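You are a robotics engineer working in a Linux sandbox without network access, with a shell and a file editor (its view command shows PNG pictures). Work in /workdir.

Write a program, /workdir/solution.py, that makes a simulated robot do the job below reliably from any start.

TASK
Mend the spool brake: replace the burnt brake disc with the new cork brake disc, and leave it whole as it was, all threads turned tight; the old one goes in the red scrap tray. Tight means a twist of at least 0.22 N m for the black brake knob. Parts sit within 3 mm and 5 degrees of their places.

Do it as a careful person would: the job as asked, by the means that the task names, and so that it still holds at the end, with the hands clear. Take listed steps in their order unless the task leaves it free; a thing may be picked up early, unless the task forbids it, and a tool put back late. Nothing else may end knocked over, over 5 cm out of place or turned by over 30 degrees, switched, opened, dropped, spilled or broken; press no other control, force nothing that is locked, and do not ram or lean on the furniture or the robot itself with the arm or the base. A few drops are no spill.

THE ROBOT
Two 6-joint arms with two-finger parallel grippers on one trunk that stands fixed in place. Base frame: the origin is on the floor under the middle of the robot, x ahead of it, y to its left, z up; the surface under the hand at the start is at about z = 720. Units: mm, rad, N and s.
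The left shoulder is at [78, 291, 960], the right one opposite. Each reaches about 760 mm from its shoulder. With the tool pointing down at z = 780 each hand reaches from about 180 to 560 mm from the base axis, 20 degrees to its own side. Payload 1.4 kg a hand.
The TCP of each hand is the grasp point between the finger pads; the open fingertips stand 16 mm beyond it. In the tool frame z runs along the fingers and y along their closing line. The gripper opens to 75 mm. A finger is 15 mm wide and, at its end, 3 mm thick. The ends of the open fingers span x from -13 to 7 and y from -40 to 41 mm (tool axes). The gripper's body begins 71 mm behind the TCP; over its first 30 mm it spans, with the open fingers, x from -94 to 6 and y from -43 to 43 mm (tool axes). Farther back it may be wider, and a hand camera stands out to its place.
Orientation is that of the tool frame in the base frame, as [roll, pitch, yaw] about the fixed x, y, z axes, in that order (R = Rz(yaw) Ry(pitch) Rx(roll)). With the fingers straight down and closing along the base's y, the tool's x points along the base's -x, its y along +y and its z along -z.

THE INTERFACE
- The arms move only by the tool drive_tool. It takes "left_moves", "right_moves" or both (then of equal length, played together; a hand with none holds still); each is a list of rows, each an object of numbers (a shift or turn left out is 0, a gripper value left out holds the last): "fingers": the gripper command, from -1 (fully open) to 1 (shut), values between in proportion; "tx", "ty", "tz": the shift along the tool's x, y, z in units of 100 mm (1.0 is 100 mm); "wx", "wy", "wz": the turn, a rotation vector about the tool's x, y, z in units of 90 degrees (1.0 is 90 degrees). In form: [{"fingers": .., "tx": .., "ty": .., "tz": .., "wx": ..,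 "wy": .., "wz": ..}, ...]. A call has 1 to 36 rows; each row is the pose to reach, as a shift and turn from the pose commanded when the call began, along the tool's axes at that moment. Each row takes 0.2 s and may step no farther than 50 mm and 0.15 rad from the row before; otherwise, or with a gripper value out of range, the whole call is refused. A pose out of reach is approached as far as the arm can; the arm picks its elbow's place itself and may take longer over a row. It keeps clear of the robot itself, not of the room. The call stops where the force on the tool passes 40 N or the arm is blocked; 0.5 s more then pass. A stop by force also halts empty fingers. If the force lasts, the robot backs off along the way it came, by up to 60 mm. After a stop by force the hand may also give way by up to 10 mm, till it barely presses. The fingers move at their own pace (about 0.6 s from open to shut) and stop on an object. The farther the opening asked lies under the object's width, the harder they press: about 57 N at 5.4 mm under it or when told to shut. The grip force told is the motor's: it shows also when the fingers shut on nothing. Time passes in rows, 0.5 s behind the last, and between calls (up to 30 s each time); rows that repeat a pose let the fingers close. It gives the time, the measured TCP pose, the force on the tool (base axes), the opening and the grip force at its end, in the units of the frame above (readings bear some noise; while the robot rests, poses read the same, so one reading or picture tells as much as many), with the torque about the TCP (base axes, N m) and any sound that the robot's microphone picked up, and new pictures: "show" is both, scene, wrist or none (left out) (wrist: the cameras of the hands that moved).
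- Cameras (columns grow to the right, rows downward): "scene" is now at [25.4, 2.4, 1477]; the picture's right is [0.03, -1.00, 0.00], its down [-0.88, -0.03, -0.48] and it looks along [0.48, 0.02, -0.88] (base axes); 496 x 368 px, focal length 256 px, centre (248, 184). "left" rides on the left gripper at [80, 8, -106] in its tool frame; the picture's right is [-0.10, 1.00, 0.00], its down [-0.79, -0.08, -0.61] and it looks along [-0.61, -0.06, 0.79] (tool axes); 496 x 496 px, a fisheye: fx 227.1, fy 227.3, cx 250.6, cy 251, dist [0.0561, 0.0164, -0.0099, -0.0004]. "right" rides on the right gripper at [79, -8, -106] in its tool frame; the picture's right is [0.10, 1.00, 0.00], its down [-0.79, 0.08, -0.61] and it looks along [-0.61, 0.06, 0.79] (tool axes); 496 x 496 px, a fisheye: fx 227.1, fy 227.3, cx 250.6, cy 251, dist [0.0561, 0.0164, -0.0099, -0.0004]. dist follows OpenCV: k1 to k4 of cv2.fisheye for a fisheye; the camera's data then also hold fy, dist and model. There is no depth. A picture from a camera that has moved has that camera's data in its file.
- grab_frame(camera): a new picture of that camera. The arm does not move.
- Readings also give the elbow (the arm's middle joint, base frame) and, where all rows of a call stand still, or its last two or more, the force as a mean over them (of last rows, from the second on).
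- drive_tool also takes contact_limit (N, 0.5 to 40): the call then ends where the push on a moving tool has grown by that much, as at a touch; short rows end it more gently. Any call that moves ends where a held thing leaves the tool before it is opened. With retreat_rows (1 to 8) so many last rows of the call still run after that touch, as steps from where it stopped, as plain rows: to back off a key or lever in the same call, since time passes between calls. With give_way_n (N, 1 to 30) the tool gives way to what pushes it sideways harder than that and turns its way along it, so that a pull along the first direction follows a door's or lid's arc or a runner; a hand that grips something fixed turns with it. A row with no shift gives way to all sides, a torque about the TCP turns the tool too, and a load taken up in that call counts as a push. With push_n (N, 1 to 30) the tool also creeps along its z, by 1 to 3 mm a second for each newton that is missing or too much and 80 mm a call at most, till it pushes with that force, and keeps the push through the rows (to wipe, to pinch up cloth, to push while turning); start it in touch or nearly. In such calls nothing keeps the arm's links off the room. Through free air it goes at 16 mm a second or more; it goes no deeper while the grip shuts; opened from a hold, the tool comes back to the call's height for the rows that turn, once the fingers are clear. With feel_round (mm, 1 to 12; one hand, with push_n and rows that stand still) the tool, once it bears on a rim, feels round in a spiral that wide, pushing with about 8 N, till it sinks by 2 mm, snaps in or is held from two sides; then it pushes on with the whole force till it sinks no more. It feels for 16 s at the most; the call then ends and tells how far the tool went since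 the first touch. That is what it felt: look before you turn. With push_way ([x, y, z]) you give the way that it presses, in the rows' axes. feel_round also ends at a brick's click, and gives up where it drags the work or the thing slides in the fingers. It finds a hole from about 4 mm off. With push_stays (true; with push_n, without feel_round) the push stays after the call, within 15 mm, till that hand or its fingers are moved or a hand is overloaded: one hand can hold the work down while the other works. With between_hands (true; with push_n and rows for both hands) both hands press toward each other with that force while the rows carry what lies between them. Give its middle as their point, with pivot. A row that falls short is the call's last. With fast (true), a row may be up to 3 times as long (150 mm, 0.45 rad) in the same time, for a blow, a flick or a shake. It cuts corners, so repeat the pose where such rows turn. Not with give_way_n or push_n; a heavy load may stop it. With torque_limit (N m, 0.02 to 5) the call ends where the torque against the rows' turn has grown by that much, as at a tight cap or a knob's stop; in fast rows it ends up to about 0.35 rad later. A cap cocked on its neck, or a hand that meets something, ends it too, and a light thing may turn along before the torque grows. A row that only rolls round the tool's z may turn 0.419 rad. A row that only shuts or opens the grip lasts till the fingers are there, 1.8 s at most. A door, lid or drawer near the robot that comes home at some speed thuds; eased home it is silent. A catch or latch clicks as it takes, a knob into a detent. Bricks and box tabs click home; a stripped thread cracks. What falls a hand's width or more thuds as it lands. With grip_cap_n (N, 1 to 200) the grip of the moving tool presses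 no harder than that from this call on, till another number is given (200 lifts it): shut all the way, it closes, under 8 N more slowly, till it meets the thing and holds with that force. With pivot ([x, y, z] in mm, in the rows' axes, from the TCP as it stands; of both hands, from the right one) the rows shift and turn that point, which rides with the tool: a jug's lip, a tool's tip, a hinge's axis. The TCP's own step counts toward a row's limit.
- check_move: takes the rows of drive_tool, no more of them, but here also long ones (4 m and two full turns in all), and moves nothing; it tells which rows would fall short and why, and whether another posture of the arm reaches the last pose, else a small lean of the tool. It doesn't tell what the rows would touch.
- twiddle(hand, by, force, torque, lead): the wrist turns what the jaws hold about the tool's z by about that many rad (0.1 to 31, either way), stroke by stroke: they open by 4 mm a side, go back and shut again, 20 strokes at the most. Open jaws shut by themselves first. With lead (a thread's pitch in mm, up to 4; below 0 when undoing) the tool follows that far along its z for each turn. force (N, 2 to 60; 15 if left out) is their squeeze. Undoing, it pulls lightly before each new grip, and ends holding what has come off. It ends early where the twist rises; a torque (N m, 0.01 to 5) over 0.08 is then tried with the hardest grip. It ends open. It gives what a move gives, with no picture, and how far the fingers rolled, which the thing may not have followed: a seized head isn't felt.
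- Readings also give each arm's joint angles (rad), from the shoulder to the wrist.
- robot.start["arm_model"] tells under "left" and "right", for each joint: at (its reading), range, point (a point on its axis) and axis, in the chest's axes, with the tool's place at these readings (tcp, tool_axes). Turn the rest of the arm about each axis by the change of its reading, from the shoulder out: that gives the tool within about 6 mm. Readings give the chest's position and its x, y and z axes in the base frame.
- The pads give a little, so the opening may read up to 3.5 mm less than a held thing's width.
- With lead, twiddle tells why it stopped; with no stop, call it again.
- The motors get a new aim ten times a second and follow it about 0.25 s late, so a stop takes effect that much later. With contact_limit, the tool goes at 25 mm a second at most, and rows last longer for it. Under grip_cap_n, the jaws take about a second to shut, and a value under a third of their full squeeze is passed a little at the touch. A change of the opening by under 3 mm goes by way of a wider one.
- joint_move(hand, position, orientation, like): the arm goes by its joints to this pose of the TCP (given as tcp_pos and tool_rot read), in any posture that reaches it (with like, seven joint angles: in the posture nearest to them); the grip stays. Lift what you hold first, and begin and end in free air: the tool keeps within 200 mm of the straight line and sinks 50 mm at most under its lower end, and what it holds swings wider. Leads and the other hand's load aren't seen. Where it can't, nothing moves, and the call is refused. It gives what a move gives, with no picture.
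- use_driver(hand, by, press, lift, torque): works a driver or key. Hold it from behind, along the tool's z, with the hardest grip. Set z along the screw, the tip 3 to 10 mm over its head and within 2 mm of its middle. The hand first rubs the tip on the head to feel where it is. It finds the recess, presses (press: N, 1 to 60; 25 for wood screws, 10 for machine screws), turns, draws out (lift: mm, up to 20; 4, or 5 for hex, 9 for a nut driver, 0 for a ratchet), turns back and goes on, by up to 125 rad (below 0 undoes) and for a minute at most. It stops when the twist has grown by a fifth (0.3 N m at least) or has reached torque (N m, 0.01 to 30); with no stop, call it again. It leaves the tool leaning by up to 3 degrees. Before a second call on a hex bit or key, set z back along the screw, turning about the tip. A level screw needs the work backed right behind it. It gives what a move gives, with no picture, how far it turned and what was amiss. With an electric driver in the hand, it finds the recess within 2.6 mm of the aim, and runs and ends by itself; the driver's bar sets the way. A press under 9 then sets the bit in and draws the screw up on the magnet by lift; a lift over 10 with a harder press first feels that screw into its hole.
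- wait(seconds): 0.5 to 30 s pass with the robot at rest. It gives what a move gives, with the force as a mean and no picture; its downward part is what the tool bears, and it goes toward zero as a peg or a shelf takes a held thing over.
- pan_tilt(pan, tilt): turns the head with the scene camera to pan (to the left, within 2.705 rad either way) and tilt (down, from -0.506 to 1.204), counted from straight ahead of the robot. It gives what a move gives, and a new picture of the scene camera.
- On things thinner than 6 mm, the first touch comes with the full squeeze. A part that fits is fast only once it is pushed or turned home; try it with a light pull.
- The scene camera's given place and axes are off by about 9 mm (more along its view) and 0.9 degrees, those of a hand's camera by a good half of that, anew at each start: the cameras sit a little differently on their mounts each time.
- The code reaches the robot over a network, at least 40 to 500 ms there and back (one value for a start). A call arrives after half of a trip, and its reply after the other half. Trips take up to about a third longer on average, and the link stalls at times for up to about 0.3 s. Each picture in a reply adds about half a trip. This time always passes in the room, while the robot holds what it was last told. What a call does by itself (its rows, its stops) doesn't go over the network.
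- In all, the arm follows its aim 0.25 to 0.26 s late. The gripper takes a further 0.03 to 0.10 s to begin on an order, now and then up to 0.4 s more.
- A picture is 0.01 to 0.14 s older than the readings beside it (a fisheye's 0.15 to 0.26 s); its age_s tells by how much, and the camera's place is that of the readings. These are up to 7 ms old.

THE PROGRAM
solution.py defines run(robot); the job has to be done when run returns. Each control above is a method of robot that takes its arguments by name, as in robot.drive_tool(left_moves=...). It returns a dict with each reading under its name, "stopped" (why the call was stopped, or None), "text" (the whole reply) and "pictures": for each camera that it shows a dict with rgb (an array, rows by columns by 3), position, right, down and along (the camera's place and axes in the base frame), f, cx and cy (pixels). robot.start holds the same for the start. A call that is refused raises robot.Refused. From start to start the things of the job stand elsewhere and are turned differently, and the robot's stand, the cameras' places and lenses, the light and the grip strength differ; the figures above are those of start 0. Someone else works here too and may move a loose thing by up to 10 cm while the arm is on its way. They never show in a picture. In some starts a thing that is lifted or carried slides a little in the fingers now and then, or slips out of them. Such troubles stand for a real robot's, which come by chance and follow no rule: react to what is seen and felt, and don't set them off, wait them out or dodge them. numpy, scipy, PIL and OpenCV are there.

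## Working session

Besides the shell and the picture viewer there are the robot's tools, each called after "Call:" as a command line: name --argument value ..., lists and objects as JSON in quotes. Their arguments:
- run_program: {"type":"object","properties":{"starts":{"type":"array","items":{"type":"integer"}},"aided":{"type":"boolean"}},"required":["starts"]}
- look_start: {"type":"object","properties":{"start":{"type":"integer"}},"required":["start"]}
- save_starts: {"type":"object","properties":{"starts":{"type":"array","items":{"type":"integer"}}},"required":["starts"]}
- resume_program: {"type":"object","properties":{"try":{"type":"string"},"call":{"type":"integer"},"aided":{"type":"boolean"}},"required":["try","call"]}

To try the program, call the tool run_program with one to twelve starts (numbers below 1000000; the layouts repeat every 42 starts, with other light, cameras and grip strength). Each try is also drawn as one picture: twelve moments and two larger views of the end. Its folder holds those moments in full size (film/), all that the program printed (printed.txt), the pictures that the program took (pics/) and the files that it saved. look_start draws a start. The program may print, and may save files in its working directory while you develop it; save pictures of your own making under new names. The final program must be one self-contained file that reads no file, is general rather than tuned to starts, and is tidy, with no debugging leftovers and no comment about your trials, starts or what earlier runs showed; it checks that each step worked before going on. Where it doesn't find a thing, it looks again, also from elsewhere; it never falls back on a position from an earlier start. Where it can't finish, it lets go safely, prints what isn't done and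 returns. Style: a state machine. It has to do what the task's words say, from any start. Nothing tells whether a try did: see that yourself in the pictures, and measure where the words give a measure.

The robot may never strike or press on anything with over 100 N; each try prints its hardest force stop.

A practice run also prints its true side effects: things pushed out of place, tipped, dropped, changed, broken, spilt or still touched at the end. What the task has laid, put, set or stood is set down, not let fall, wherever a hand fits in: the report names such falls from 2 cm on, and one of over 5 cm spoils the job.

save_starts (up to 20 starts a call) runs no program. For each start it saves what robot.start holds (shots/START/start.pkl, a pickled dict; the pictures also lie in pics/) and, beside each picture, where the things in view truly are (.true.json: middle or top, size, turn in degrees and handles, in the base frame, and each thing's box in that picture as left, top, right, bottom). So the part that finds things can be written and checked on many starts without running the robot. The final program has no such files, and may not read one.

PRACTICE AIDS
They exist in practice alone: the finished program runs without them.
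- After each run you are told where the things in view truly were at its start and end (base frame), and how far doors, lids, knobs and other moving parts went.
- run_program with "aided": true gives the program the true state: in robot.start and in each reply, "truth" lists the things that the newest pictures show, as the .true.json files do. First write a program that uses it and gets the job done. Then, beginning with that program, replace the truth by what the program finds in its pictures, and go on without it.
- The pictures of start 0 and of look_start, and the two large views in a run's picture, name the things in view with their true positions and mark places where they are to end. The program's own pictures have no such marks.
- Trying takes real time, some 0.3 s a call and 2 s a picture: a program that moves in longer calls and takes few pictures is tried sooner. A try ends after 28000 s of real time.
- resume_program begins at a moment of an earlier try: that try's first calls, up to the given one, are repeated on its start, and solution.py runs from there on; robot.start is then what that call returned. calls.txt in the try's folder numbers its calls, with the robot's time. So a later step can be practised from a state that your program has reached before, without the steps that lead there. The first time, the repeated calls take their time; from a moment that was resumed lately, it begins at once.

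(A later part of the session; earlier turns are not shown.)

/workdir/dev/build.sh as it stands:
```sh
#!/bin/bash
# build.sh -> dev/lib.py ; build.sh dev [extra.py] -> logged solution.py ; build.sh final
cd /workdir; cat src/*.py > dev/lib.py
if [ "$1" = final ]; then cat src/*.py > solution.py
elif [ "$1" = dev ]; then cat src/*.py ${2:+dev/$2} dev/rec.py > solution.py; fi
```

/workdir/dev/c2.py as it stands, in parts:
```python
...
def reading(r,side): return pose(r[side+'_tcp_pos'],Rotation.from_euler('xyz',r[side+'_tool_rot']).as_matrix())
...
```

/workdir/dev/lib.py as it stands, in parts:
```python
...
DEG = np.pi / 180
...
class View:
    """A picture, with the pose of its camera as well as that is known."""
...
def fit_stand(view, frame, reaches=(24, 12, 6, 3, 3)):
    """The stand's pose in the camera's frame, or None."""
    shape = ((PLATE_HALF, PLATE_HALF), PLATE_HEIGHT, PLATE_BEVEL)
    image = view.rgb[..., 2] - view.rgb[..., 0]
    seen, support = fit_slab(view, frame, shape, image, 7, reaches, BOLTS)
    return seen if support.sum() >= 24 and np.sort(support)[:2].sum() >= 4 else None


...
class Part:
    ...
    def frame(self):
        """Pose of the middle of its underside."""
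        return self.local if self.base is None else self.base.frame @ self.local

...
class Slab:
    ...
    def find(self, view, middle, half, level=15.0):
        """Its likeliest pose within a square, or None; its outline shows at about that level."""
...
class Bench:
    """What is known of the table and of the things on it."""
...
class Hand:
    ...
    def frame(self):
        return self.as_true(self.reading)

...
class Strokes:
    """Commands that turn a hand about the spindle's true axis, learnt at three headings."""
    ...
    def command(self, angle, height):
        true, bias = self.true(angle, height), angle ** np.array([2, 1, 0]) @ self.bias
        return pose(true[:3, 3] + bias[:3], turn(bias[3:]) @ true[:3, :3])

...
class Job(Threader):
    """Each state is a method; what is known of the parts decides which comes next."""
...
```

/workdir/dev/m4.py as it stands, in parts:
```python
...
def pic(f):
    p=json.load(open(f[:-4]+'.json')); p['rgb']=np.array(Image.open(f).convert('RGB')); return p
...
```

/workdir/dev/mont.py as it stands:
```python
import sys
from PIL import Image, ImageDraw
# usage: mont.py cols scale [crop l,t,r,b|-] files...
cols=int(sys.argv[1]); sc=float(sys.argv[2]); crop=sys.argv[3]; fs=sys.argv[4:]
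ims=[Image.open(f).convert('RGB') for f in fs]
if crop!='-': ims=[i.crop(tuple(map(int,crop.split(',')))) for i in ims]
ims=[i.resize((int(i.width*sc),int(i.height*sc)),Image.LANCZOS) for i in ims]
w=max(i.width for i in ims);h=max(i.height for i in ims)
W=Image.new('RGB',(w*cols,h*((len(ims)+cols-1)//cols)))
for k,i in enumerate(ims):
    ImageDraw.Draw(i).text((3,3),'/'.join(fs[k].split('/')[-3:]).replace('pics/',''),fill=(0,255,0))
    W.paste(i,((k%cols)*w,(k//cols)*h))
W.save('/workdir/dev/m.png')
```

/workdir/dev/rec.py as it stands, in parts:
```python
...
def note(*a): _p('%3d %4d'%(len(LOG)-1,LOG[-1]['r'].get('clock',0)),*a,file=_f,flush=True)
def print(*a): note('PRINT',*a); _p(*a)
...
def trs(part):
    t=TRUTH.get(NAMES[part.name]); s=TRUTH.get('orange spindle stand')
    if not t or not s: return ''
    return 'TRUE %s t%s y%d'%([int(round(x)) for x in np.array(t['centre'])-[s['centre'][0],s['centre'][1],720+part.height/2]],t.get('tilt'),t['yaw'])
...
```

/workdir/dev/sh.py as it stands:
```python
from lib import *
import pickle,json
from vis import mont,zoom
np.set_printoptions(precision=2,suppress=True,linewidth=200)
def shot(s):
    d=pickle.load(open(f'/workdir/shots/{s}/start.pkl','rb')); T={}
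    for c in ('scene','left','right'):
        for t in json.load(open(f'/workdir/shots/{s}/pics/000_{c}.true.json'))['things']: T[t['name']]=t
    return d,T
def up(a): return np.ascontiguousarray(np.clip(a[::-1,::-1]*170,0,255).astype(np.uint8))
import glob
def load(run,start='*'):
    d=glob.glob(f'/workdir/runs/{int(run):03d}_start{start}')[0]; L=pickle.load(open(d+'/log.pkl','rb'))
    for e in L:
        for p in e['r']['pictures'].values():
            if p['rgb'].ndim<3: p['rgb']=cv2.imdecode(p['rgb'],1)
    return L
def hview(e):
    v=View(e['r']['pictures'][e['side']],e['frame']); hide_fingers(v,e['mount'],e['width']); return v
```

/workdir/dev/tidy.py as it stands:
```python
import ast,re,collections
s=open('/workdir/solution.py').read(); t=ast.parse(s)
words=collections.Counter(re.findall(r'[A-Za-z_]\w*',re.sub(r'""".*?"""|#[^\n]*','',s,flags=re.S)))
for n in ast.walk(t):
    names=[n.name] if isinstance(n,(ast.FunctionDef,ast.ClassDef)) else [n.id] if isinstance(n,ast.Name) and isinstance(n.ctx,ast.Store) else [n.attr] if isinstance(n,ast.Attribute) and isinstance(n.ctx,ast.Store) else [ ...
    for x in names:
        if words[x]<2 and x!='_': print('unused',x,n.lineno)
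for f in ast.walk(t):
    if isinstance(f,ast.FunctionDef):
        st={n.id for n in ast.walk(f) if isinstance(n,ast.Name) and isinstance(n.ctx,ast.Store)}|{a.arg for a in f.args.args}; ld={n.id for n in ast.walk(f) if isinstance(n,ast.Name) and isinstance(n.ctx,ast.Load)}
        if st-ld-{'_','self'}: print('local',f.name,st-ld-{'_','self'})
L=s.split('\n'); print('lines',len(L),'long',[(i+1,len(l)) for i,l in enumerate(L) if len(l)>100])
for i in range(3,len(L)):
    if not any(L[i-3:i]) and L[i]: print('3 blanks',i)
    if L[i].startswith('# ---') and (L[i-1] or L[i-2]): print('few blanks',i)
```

View /workdir/dev/m.png

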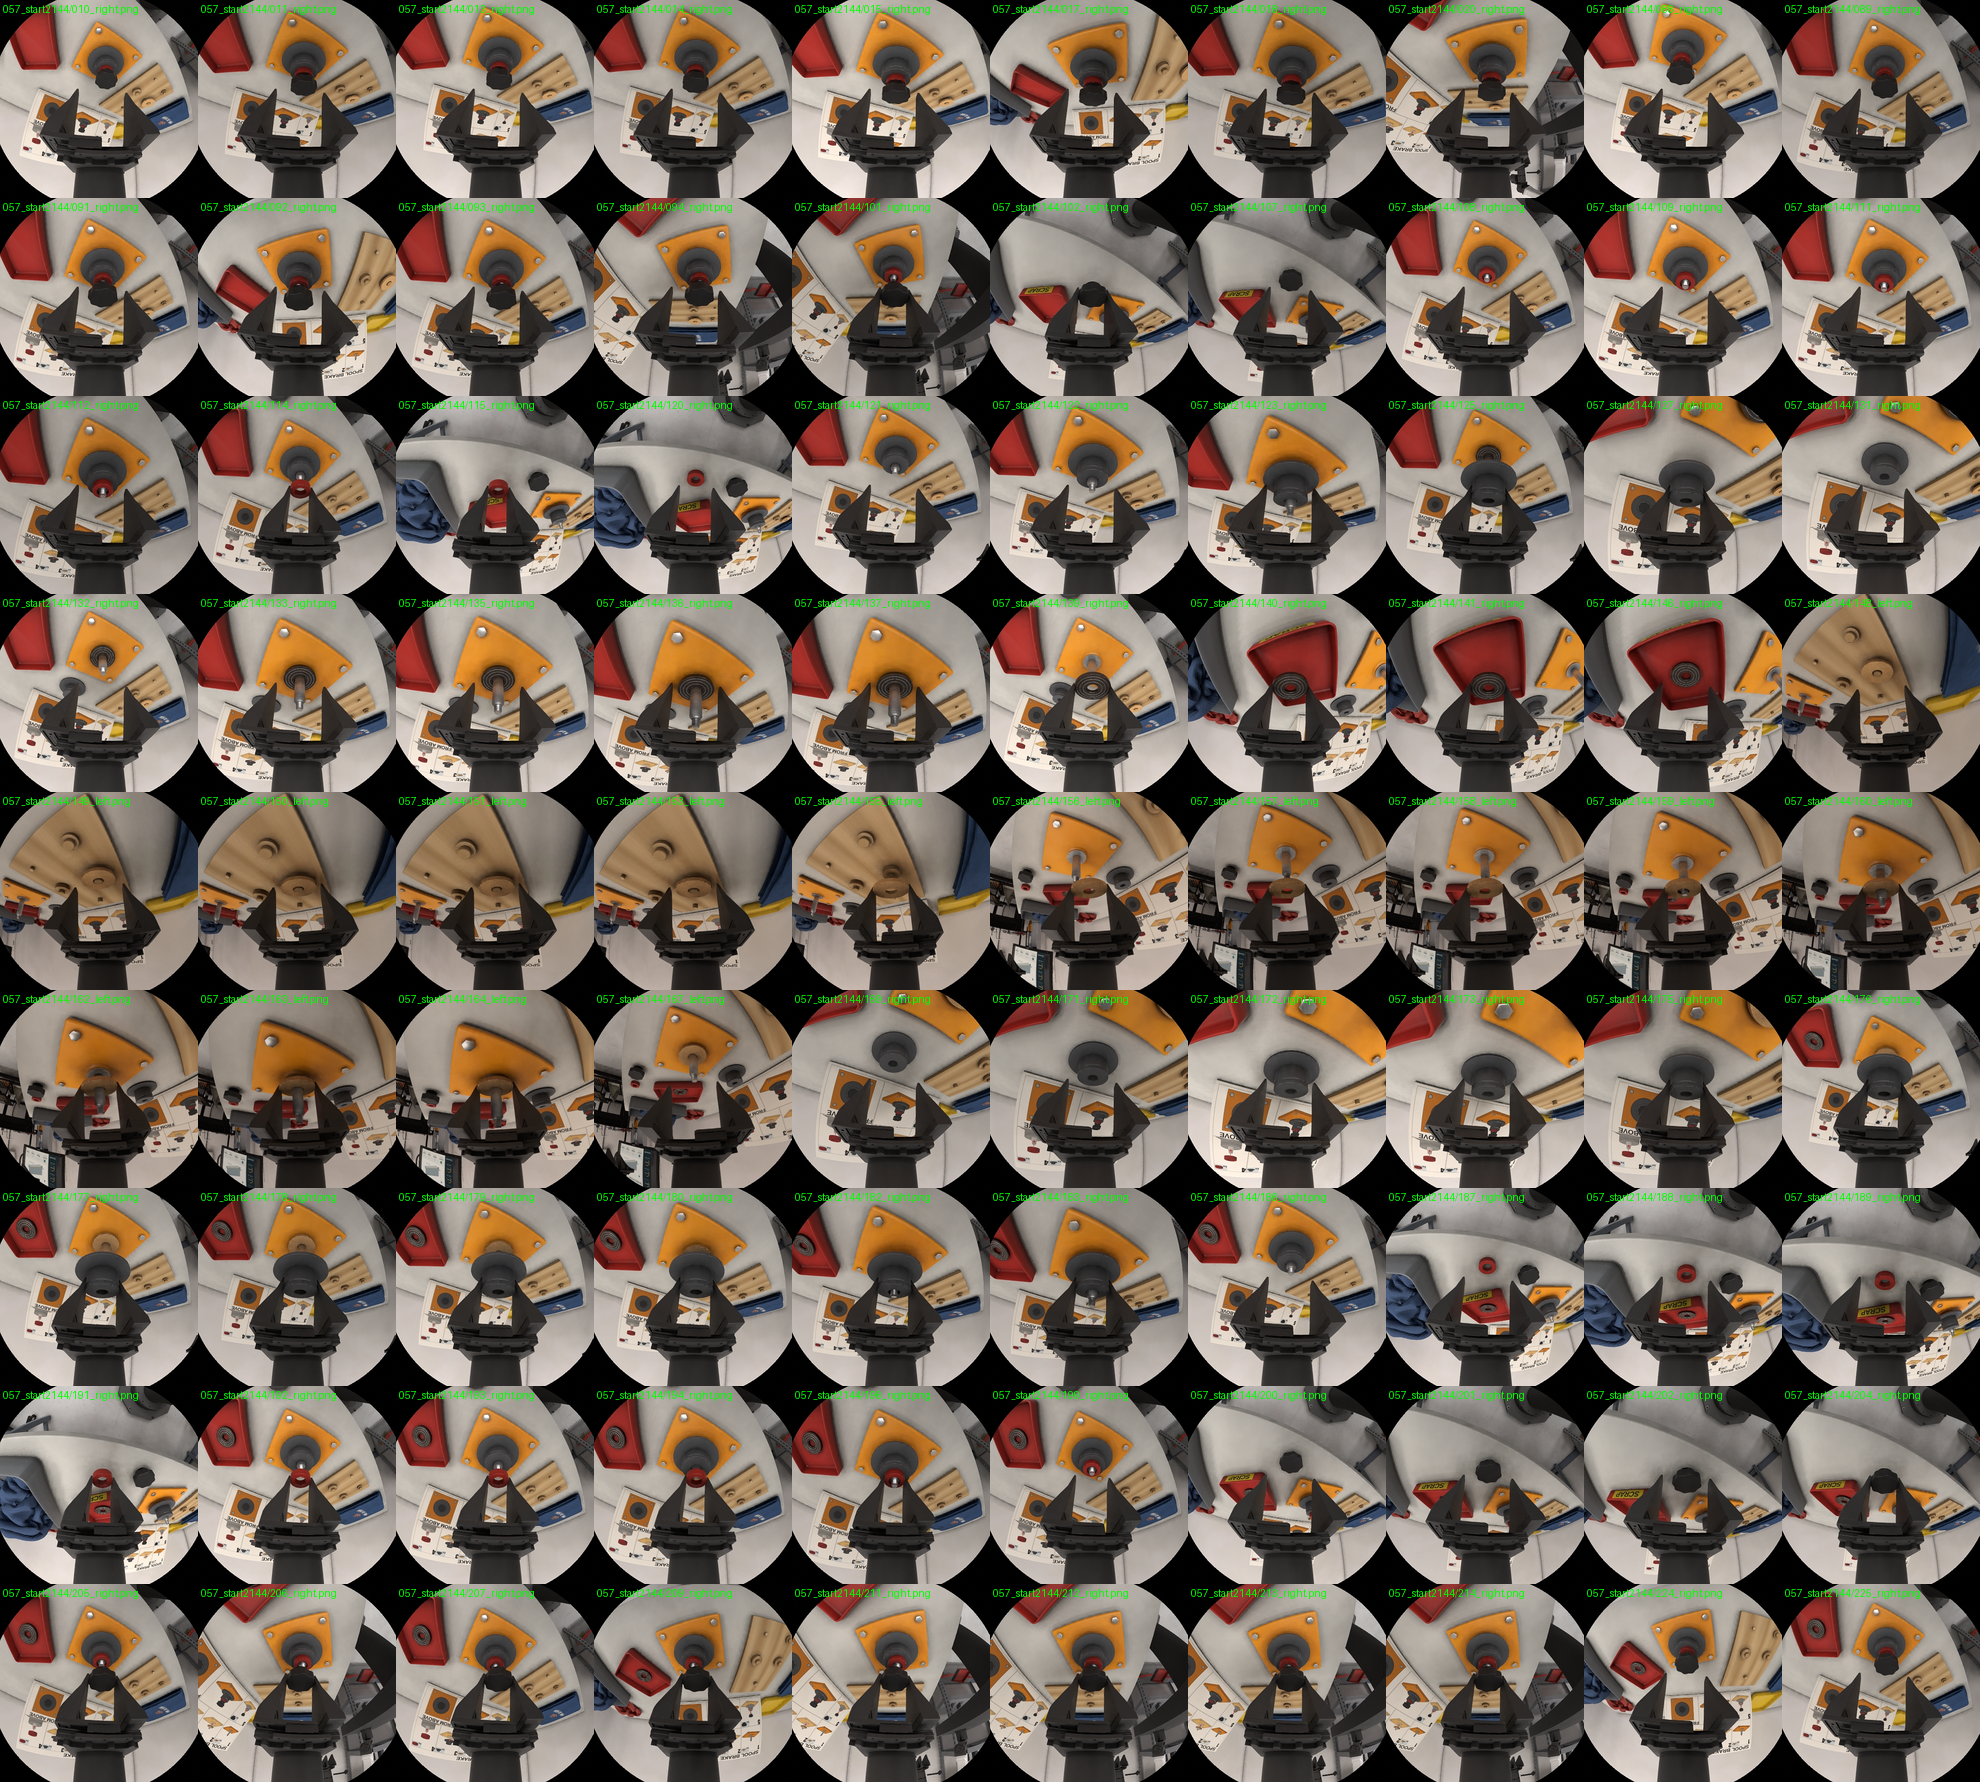

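```bash
cd /workdir/dev; sed -n '50,75p' ../runs/057_start2144/calls.txt | awk '{printf "%s:%.1f ", $1, $2-p; p=$2}'; echo; cat > n6.py <<'EOF'
from m4 import *
B=Bench()
for f in sorted(glob.glob('../runs/057_start2144/pics/*_right.png'))[1:22]:
    v=View(pic(f)); r=B.stand.find(v,np.array([415,-95,720.]),100)
    s=None if r is None else fit_stand(v,r)
    if s is not None:
        F=v.frame@s; print(f[-13:],F[:3,3],'%.1f'%(np.arctan2(F[1,0],F[0,0])/DEG%90))
EOF
python3 n6.py; python3 mont.py 4 2 130,80,370,320 ../runs/057_start2144/pics/{010,015,017,019,020,088,089,091}_right.png
```

```text
50:188.9 51:4.8 52:3.4 53:4.5 54:3.4 55:4.6 56:3.3 57:4.5 58:3.4 59:4.5 60:1.2 61:1.6 62:3.6 63:2.5 64:1.7 65:3.3 66:3.3 67:3.3 68:4.5 69:3.4 70:4.4 71:3.5 72:0.9 73:0.8 74:4.5 75:4.3 
010_right.png [414.3  -89.72 715.73] 2.2
011_right.png [414.56 -85.84 715.72] 2.5
013_right.png [414.37 -85.89 715.45] 2.5
014_right.png [415.09 -87.67 715.67] 2.3
015_right.png [415.71 -86.93 715.91] 2.4
017_right.png [421.53 -87.23 716.58] 2.5
018_right.png [416.31 -87.07 716.02] 2.4
020_right.png [409.03 -88.82 715.99] 2.4
088_right.png [ 401.55 -100.93  715.51] 8.0
089_right.png [ 401.18 -102.74  716.21] 7.9
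091_right.png [ 401.35 -101.66  716.86] 8.0
092_right.png [ 407.45 -102.74  716.68] 7.9
093_right.png [ 401.64 -100.97  716.99] 8.1
094_right.png [ 396.52 -103.3   716.61] 8.2
101_right.png [ 396.66 -104.21  716.65] 8.2
107_right.png [ 417.73 -100.03  709.61] 8.3
108_right.png [ 400.73 -101.39  716.02] 8.2
109_right.png [ 401.7  -102.44  716.6 ] 7.9
111_right.png [ 402.02 -102.72  716.61] 7.8
112_right.png [ 402.25 -102.1   716.86] 7.9Traceback (most recent call last):
  File "/workdir/dev/mont.py", line 5, in <module>
    ims=[Image.open(f).convert('RGB') for f in fs]
         ~~~~~~~~~~^^^
    fp = builtins.open(filename, "rb")
FileNotFoundError: [Errno 2] No such file or directory: '../runs/057_start2144/pics/019_right.png'
```

View /workdir/dev/m.png

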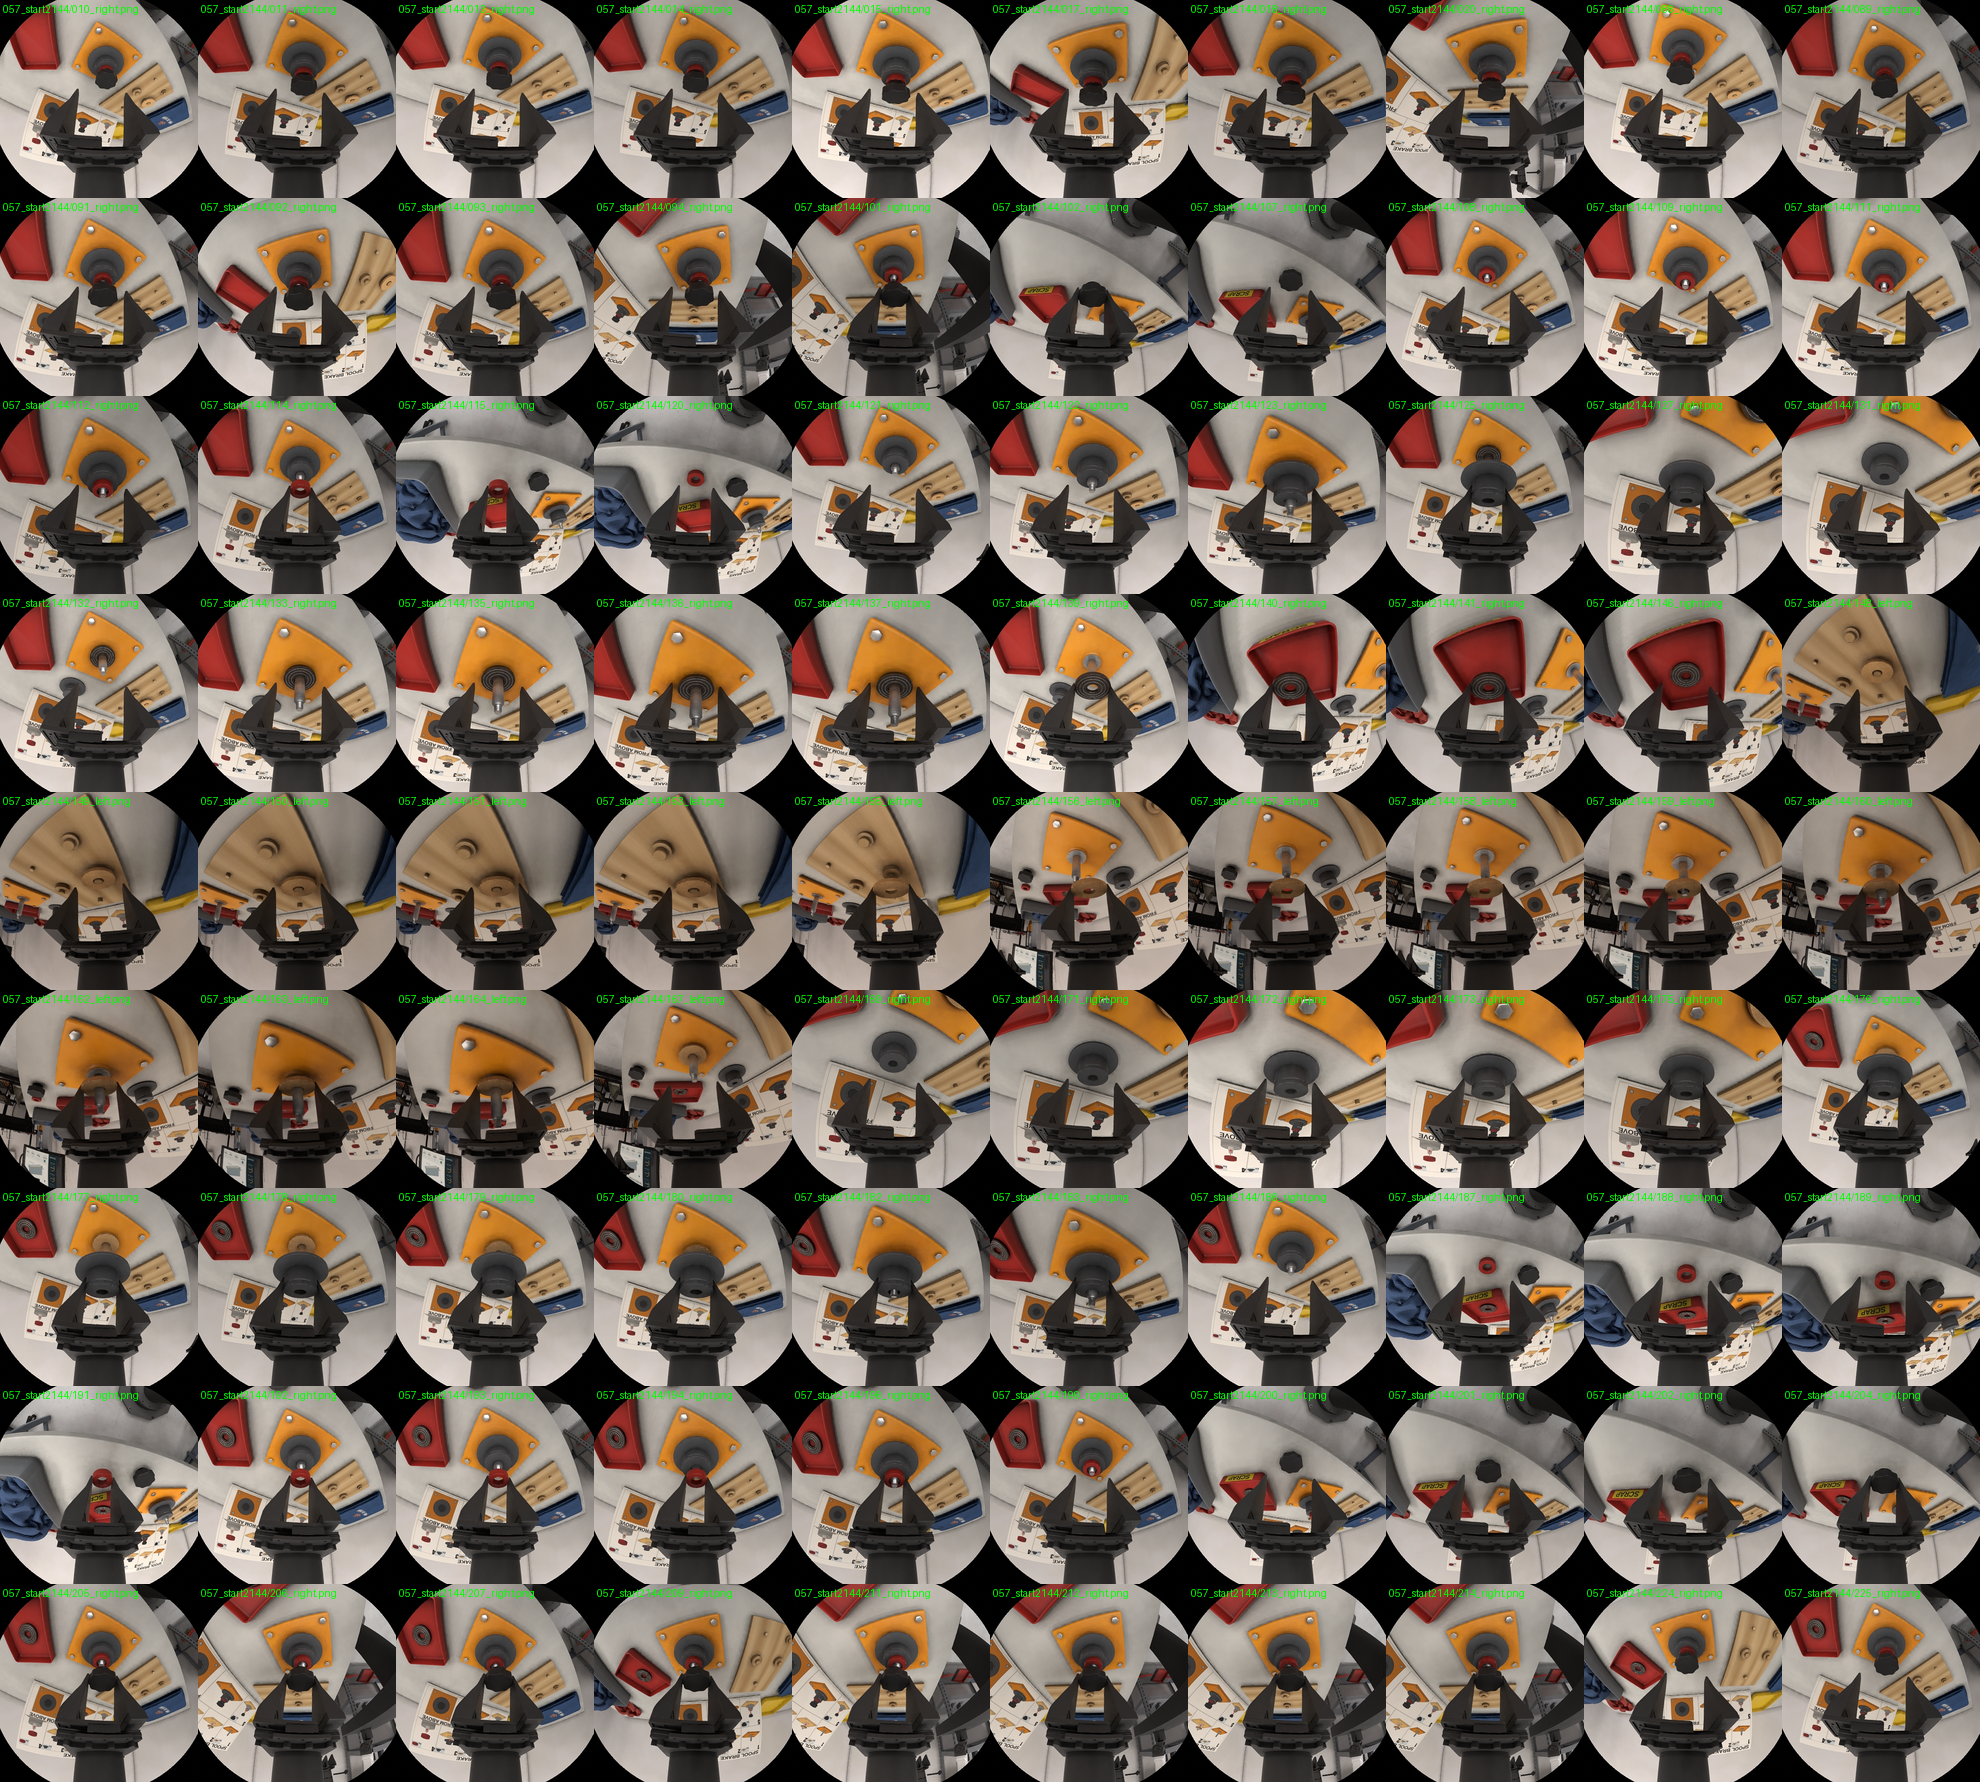

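```bash
cd /workdir/dev; python3 mont.py 4 2 130,80,370,320 ../runs/057_start2144/pics/{015,017,018,020,091,092,093,094}_right.png; cat > x_creep.py <<'EOF'


_regrip = Strokes.regrip
def regrip(self, height):
    _regrip(self, height)
    h = self.hand; F = h.force; w = h.width; lag = h.command[:3, 3] - h.reading[:3, 3]
    h.robot.grab_frame(camera=h.side); s = TRUTH['orange spindle stand']
    note('  regrip w', w, 'F', F, 'lag', lag, 'stand', s['centre'], s['yaw'], trs(self.knob))
Strokes.regrip = regrip
_lifts = Strokes.lifts
def lifts(self, steps, height):
    r = _lifts(self, steps, height); h = self.hand
    note('     end w', h.width, 'F', h.force, 'lag', h.command[:3, 3] - h.reading[:3, 3], 'M', h.moment * 100); return r
Strokes.lifts = lifts
def park_bush(self): self.tight = True; self.next_state = lambda: None
Job.park_bush = park_bush
EOF
./build.sh dev x_creep.py
```

```text
(no output)
```

View /workdir/dev/m.png

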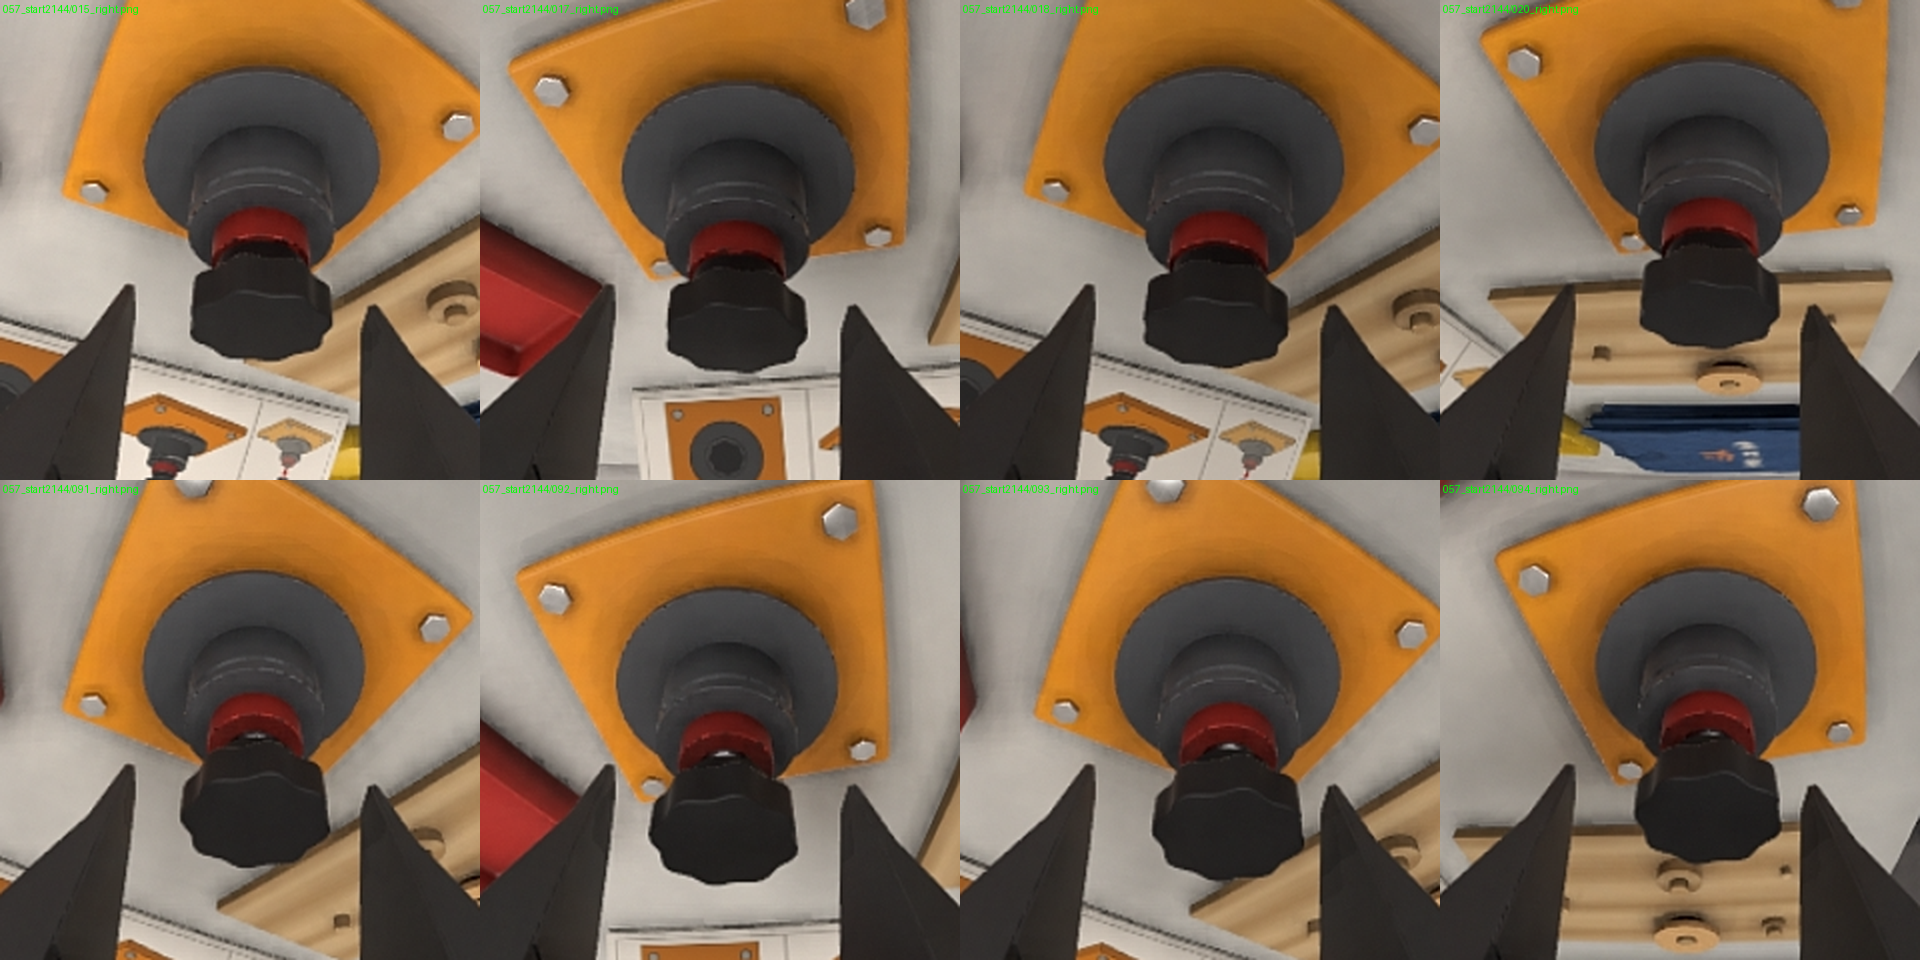

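Call:
run_program --starts '[2144]' --aided true

```text
start 2144: the program ran to its end; ended at 279 s after 102 calls; force stops 0; side effects: none; picture: runs/058_start2144/film.png
truly, at the start (base frame, mm): orange spindle stand middle [418.0, -90.0, 761.0], turned -85.0 degrees; new cork brake disc middle [434.0, 151.0, 745.0], turned -91.0 degrees; grey spool hub middle [418.0, -90.0, 762.0], turned -85.0 degrees; red spring bush middle [418.0, -90.0, 786.0], turned -85.0 degrees; black brake knob middle [418.0, -90.0, 804.0], turned -85.0 degrees; brake scrap top [473.0, -280.0, 724.0], turned -58.0 degrees; red scrap tray middle [473.0, -280.0, 735.0], turned -58.0 degrees; peg board middle [458.0, 107.0, 735.0], turned -91.0 degrees; blue work t-shirt middle [482.0, -542.0, 768.0]; grey laundry tray middle [460.0, -550.0, 750.0], turned 180.0 degrees
truly, at the end (base frame, mm): orange spindle stand middle [405.0, -104.0, 761.0], turned -79.0 degrees; new cork brake disc middle [434.0, 151.0, 745.0], turned -91.0 degrees; grey spool hub middle [405.0, -104.0, 762.0], turned -79.0 degrees; red spring bush middle [405.0, -104.0, 786.0], turned -79.0 degrees; black brake knob middle [314.0, -229.0, 732.0], turned -124.0 degrees; brake scrap top [473.0, -280.0, 724.0], turned -58.0 degrees; red scrap tray middle [473.0, -280.0, 735.0], turned -58.0 degrees; folded blue t-shirt middle [477.0, 418.0, 749.0], turned -89.0 degrees; folded blue t-shirt middle [482.0, 422.0, 729.0], turned -91.0 degrees; grey laundry tray middle [460.0, -550.0, 750.0], turned 180.0 degrees; blue work t-shirt middle [482.0, -542.0, 768.0]; peg board middle [458.0, 107.0, 735.0], turned -91.0 degrees
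```

```bash
cd /workdir; dev/build.sh final; python3 dev/tidy.py; diff solution.py dev/solution_057.py && echo same; cat runs/058_start2144/out.txt | head -150
```

```text
lines 1854 long []
same
  0    0 STATE survey
  3    7 STATE search_part
  5   15 STATE unscrew_knob
  7   26   seated knob True q0.83 TRUE [0, 0, 72] t0 y-85
  7   26  route knob right lean 25.0 cost 10 veer 0 to [558. -96.] off [ 3.8 -7.9  4.9] [ 0.3 -1.6  2.8] mount True
  8   29   home miss [-3.1  0.7  2.8] F [0.7 0.5 0.5] lag [-0.4  1.2  2.8]
 10   33   home miss [ 0.3 -0.8 -0.4] F [-0.4  0.1  0.5] lag [-2.2  0.5 -3.5]
 15    0    text: taken
 15    0   regrip w 42.2 F [ 0.1 -0.5 -0.2] lag [-0.6  1.7 -1.2] stand [418.0, -90.0, 761.0] -85.0 TRUE [0, 0, 72] t0 y-85
 16   52      end w 42.2 F [-0.8  0.6 -9.5] lag [ 1.   0.6 10.5] M [15.  1. -6.]
 18    0    text: taken
 18    0   regrip w 41.9 F [-0.4 -1.1  0.4] lag [ 0.2  3.3 -1.5] stand [416.0, -91.0, 761.0] -86.0 TRUE [0, 0, 72] t0 y5
 19   60      end w 42.0 F [-0.7 -0.7 -7.3] lag [ 1.8  1.3 10.3] M [ 9. 22. -8.]
 21    0    text: taken
 21    0   regrip w 42.3 F [-1.4 -1.7  0.4] lag [ 1.6  4.6 -0.1] stand [415.0, -93.0, 761.0] -87.0 TRUE [0, 0, 73] t0 y96
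 22   68      end w 42.2 F [-2.7  0.9 -8.7] lag [ 2.4  2.5 11.5] M [ 1. -4. -6.]
 24    0    text: taken
 24    0   regrip w 42.3 F [-1.3 -1.7  1.3] lag [1.7 5.4 0.4] stand [414.0, -94.0, 761.0] -87.0 TRUE [0, 0, 73] t0 y-173
 25   76      end w 42.2 F [-3.4  0.3 -7.2] lag [ 2.2  2.  11.9] M [ -3. -63.  -9.]
 27    0    text: taken
 27    0   regrip w 42.2 F [-0.7 -1.3  0.3] lag [1.9 5.5 0.1] stand [414.0, -94.0, 761.0] -87.0 TRUE [0, 0, 73] t0 y-82
 28   84      end w 41.8 F [-2.7  0.7 -8. ] lag [ 2.3  2.2 11.7] M [ -4. -59.  -9.]
 30    0    text: taken
 30    0   regrip w 41.8 F [ 0.4 -0.8  0.2] lag [ 1.8  5.7 -0.8] stand [414.0, -94.0, 761.0] -87.0 TRUE [0, 0, 74] t0 y10
 31   92      end w 42.1 F [-2.3  0.2 -7.3] lag [ 1.7  2.3 10.3] M [ -1. -61.  -3.]
 33    0    text: taken
 33    0   regrip w 42.1 F [-1.2 -1.7  0.5] lag [1.3 6.1 0.4] stand [414.0, -94.0, 761.0] -87.0 TRUE [0, 0, 74] t0 y102
 34  100      end w 41.7 F [-3.6 -0.5 -7.6] lag [ 2.9  3.  11.7] M [  4. -66.  -5.]
 36    0    text: taken
 36    0   regrip w 41.7 F [-0.7 -2.3 -0.3] lag [ 1.6  7.5 -0.7] stand [413.0, -95.0, 761.0] -86.0 TRUE [0, 0, 75] t0 y-166
 37  108      end w 41.6 F [-3.   0.2 -7. ] lag [ 3.6  2.6 11.3] M [ -7. -50.  -5.]
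 39    0    text: taken
 39    0   regrip w 41.9 F [-1.7 -1.8 -0.6] lag [ 2.6  8.  -0.1] stand [412.0, -96.0, 761.0] -86.0 TRUE [0, 0, 75] t0 y-74
 40  117      end w 41.8 F [-2.7  0.  -7.2] lag [ 3.7  3.  11.5] M [ -2. -67.  -5.]
 42    0    text: taken
 42    0   regrip w 41.9 F [-0.6 -0.6  1.2] lag [ 1.7  8.2 -0.1] stand [412.0, -96.0, 761.0] -85.0 TRUE [0, 0, 75] t0 y18
 43  125      end w 41.6 F [-2.9 -0.2 -7.3] lag [ 4.9  2.6 12.2] M [  5. -36.  -3.]
 45    0    text: taken
 45    0   regrip w 41.7 F [-0.9 -1.9  0.2] lag [2.2 9.2 0.7] stand [411.0, -97.0, 761.0] -85.0 TRUE [0, 0, 76] t0 y109
 46  133      end w 41.4 F [-4.7  0.8 -7.4] lag [ 5.5  3.  12.9] M [ -7. -56.  -4.]
 48    0    text: taken
 48    0   regrip w 41.7 F [-0.9 -3.   0. ] lag [ 1.4 10.6  0.7] stand [410.0, -98.0, 761.0] -84.0 TRUE [0, 0, 76] t0 y-160
 49  141      end w 41.2 F [-4.7 -0.5 -7.8] lag [ 5.7  2.2 12.8] M [  3. -54.  -5.]
 51    0    text: taken
 51    0   regrip w 41.7 F [-1.3 -2.9  0.5] lag [ 1.8 11.4  0.1] stand [409.0, -99.0, 761.0] -84.0 TRUE [0, 0, 76] t0 y-69
 52  149      end w 41.5 F [-4.7  0.8 -8.6] lag [ 6.   1.5 12.5] M [ -3. -62.  -6.]
 54    0    text: taken
 54    0   regrip w 41.8 F [-0.9 -1.6  1.3] lag [ 2.3 11.3  0.1] stand [409.0, -99.0, 761.0] -83.0 TRUE [0, 0, 77] t0 y22
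 55  157      end w 42.0 F [-4.3  1.  -8. ] lag [ 6.7  3.3 12.4] M [ -1. -65.  -4.]
 57    0    text: taken
 57    0   regrip w 41.2 F [-0.8 -2.4  3.2] lag [ 1.7 12.9  0.3] stand [408.0, -100.0, 761.0] -83.0 TRUE [0, 0, 77] t0 y113
 58  165      end w 41.2 F [ -4.9   1.  -11.7] lag [ 6.3  2.8 11.3] M [  3. -50.   4.]
 60    0    text: taken
 60    0   regrip w 38.2 F [-0.3 -4.4  1.3] lag [-3.  15.7 -1.6] stand [407.0, -101.0, 761.0] -82.0 TRUE [0, 0, 78] t0 y-157
 61  174      end w 36.6 F [-4.8  0.3 -7.9] lag [ 6.3 -2.4 10.2] M [ -5. -58. -10.]
 63    0    text: taken
 63    0   regrip w 37.8 F [-3.3 -6.2  0.1] lag [-2.1 17.4 -1. ] stand [406.0, -103.0, 761.0] -80.0 TRUE [0, 0, 78] t0 y-69
 64  182      end w 36.6 F [-4.2  2.5 -8. ] lag [ 7.  -1.2 10.4] M [ -9. -45.  -7.]
 66    0    text: taken
 66    0   regrip w 31.8 F [ 0.6 -4.8  1.4] lag [-6.6 20.2 -2.7] stand [405.0, -104.0, 761.0] -79.0 TRUE [0, 0, 78] t0 y28
 66    0 TROUBLE the knob is not between the fingers
 68  189 STATE unscrew_knob
 69  193   seated knob True q0.96 TRUE [0, 0, 78] t0 y28
 69  193  route knob right lean 13.0 cost 7 veer 0 to [ 338. -224.] off [16.9  6.6  5.7] [-0.5 -1.6 -2.5] mount True
 70  196   home miss [-0.7  0.3 -3.1] F [-2.1 -0.1  0.2] lag [ 0.8  0.9 -1.4]
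 71  197   home miss [-1.1  0.3 -0.2] F [-0.5  0.4  0.4] lag [ 0.4  0.5 -2. ]
 76    0    text: taken
 76    0   regrip w 41.6 F [-1.6  0.3  0.2] lag [ 1.6  1.6 -0.8] stand [405.0, -104.0, 761.0] -79.0 TRUE [0, 0, 78] t0 y27
 77  215      end w 41.6 F [ 0.   0.5 -6. ] lag [-1.4  3.5 10.8] M [-14. -16.  -4.]
 79    0    text: taken
 79    0   regrip w 41.6 F [-1.7 -0.1  0.2] lag [ 0.5  1.5 -0.8] stand [405.0, -104.0, 761.0] -79.0 TRUE [0, 0, 79] t0 y117
 80  224      end w 41.6 F [-0.3  0.  -6.1] lag [-1.6  2.8 10.7] M [ -6. -12.  -2.]
 82    0    text: taken
 82    0   regrip w 41.6 F [-1.6 -0.9  0.2] lag [ 1.2  1.2 -0.7] stand [405.0, -104.0, 761.0] -79.0 TRUE [0, 0, 79] t0 y-153
 83  232      end w 41.6 F [ 0.1  0.6 -5.4] lag [-1.9  3.4 10.8] M [-20. -21.  -2.]
 85    0    text: taken
 85    0   regrip w 41.6 F [-0.7  0.2  0.6] lag [1.6 1.3 0. ] stand [405.0, -104.0, 761.0] -79.0 TRUE [0, 0, 79] t0 y-63
 86  240      end w 41.6 F [ 0.6  0.2 -6.6] lag [-1.3  3.8 11.4] M [-3.  9. -3.]
 88    0    text: taken
 88    0   regrip w 41.5 F [-0.2  0.4  0.6] lag [ 0.8  1.6 -0.3] stand [405.0, -104.0, 761.0] -79.0 TRUE [0, 0, 80] t0 y26
 89  248      end w 41.5 F [-2.  -0.3 -5.5] lag [-1.9  3.6 11.5] M [-22. -22.  -2.]
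 91    0    text: taken
 91    0   regrip w 41.5 F [-1.3 -0.6 -0.9] lag [1.7 1.7 0.3] stand [405.0, -104.0, 761.0] -79.0 TRUE [0, 0, 80] t0 y116
 92  256      end w 41.5 F [-0.1  0.5 -6.8] lag [-1.7  4.4 11.9] M [-26. -17. -11.]
 94    0    text: taken
 94    0   regrip w 41.5 F [-1.8 -0.6 -0.3] lag [ 1.4  1.6 -0.5] stand [405.0, -104.0, 761.0] -79.0 TRUE [0, 0, 81] t0 y-155
 96  265      end w 41.5 F [ 0.4 -0.7 -1.3] lag [1.3 4.9 5.2] M [-3. -3. -2.]
 96  265   lifts True F [ 0.4 -0.7 -1.3]
 97  266    load knob q0.88 w 41.5 [ 2.5  0.5 21.2] 12.3 at [-1.7 -2.3 98.6] TRUE [-3, -1, 97] t1 y-65
 97  266 STATE park_knob
 98  270    load knob q0.93 w 41.5 [ 2.6  0.4 21.1] 12.3 at [ -85.7 -127.3   45.8] TRUE [-91, -125, 45] t1 y-123
102  279   let go knob TRUE [-91, -125, 0] t0 y-124
102  279    part knob q0.95 [ -86.8 -126.3    0.4] slant 0.8 TRUE [-91, -125, 0] t0 y-124
102  279 STATE park_bush
102  279 END
```

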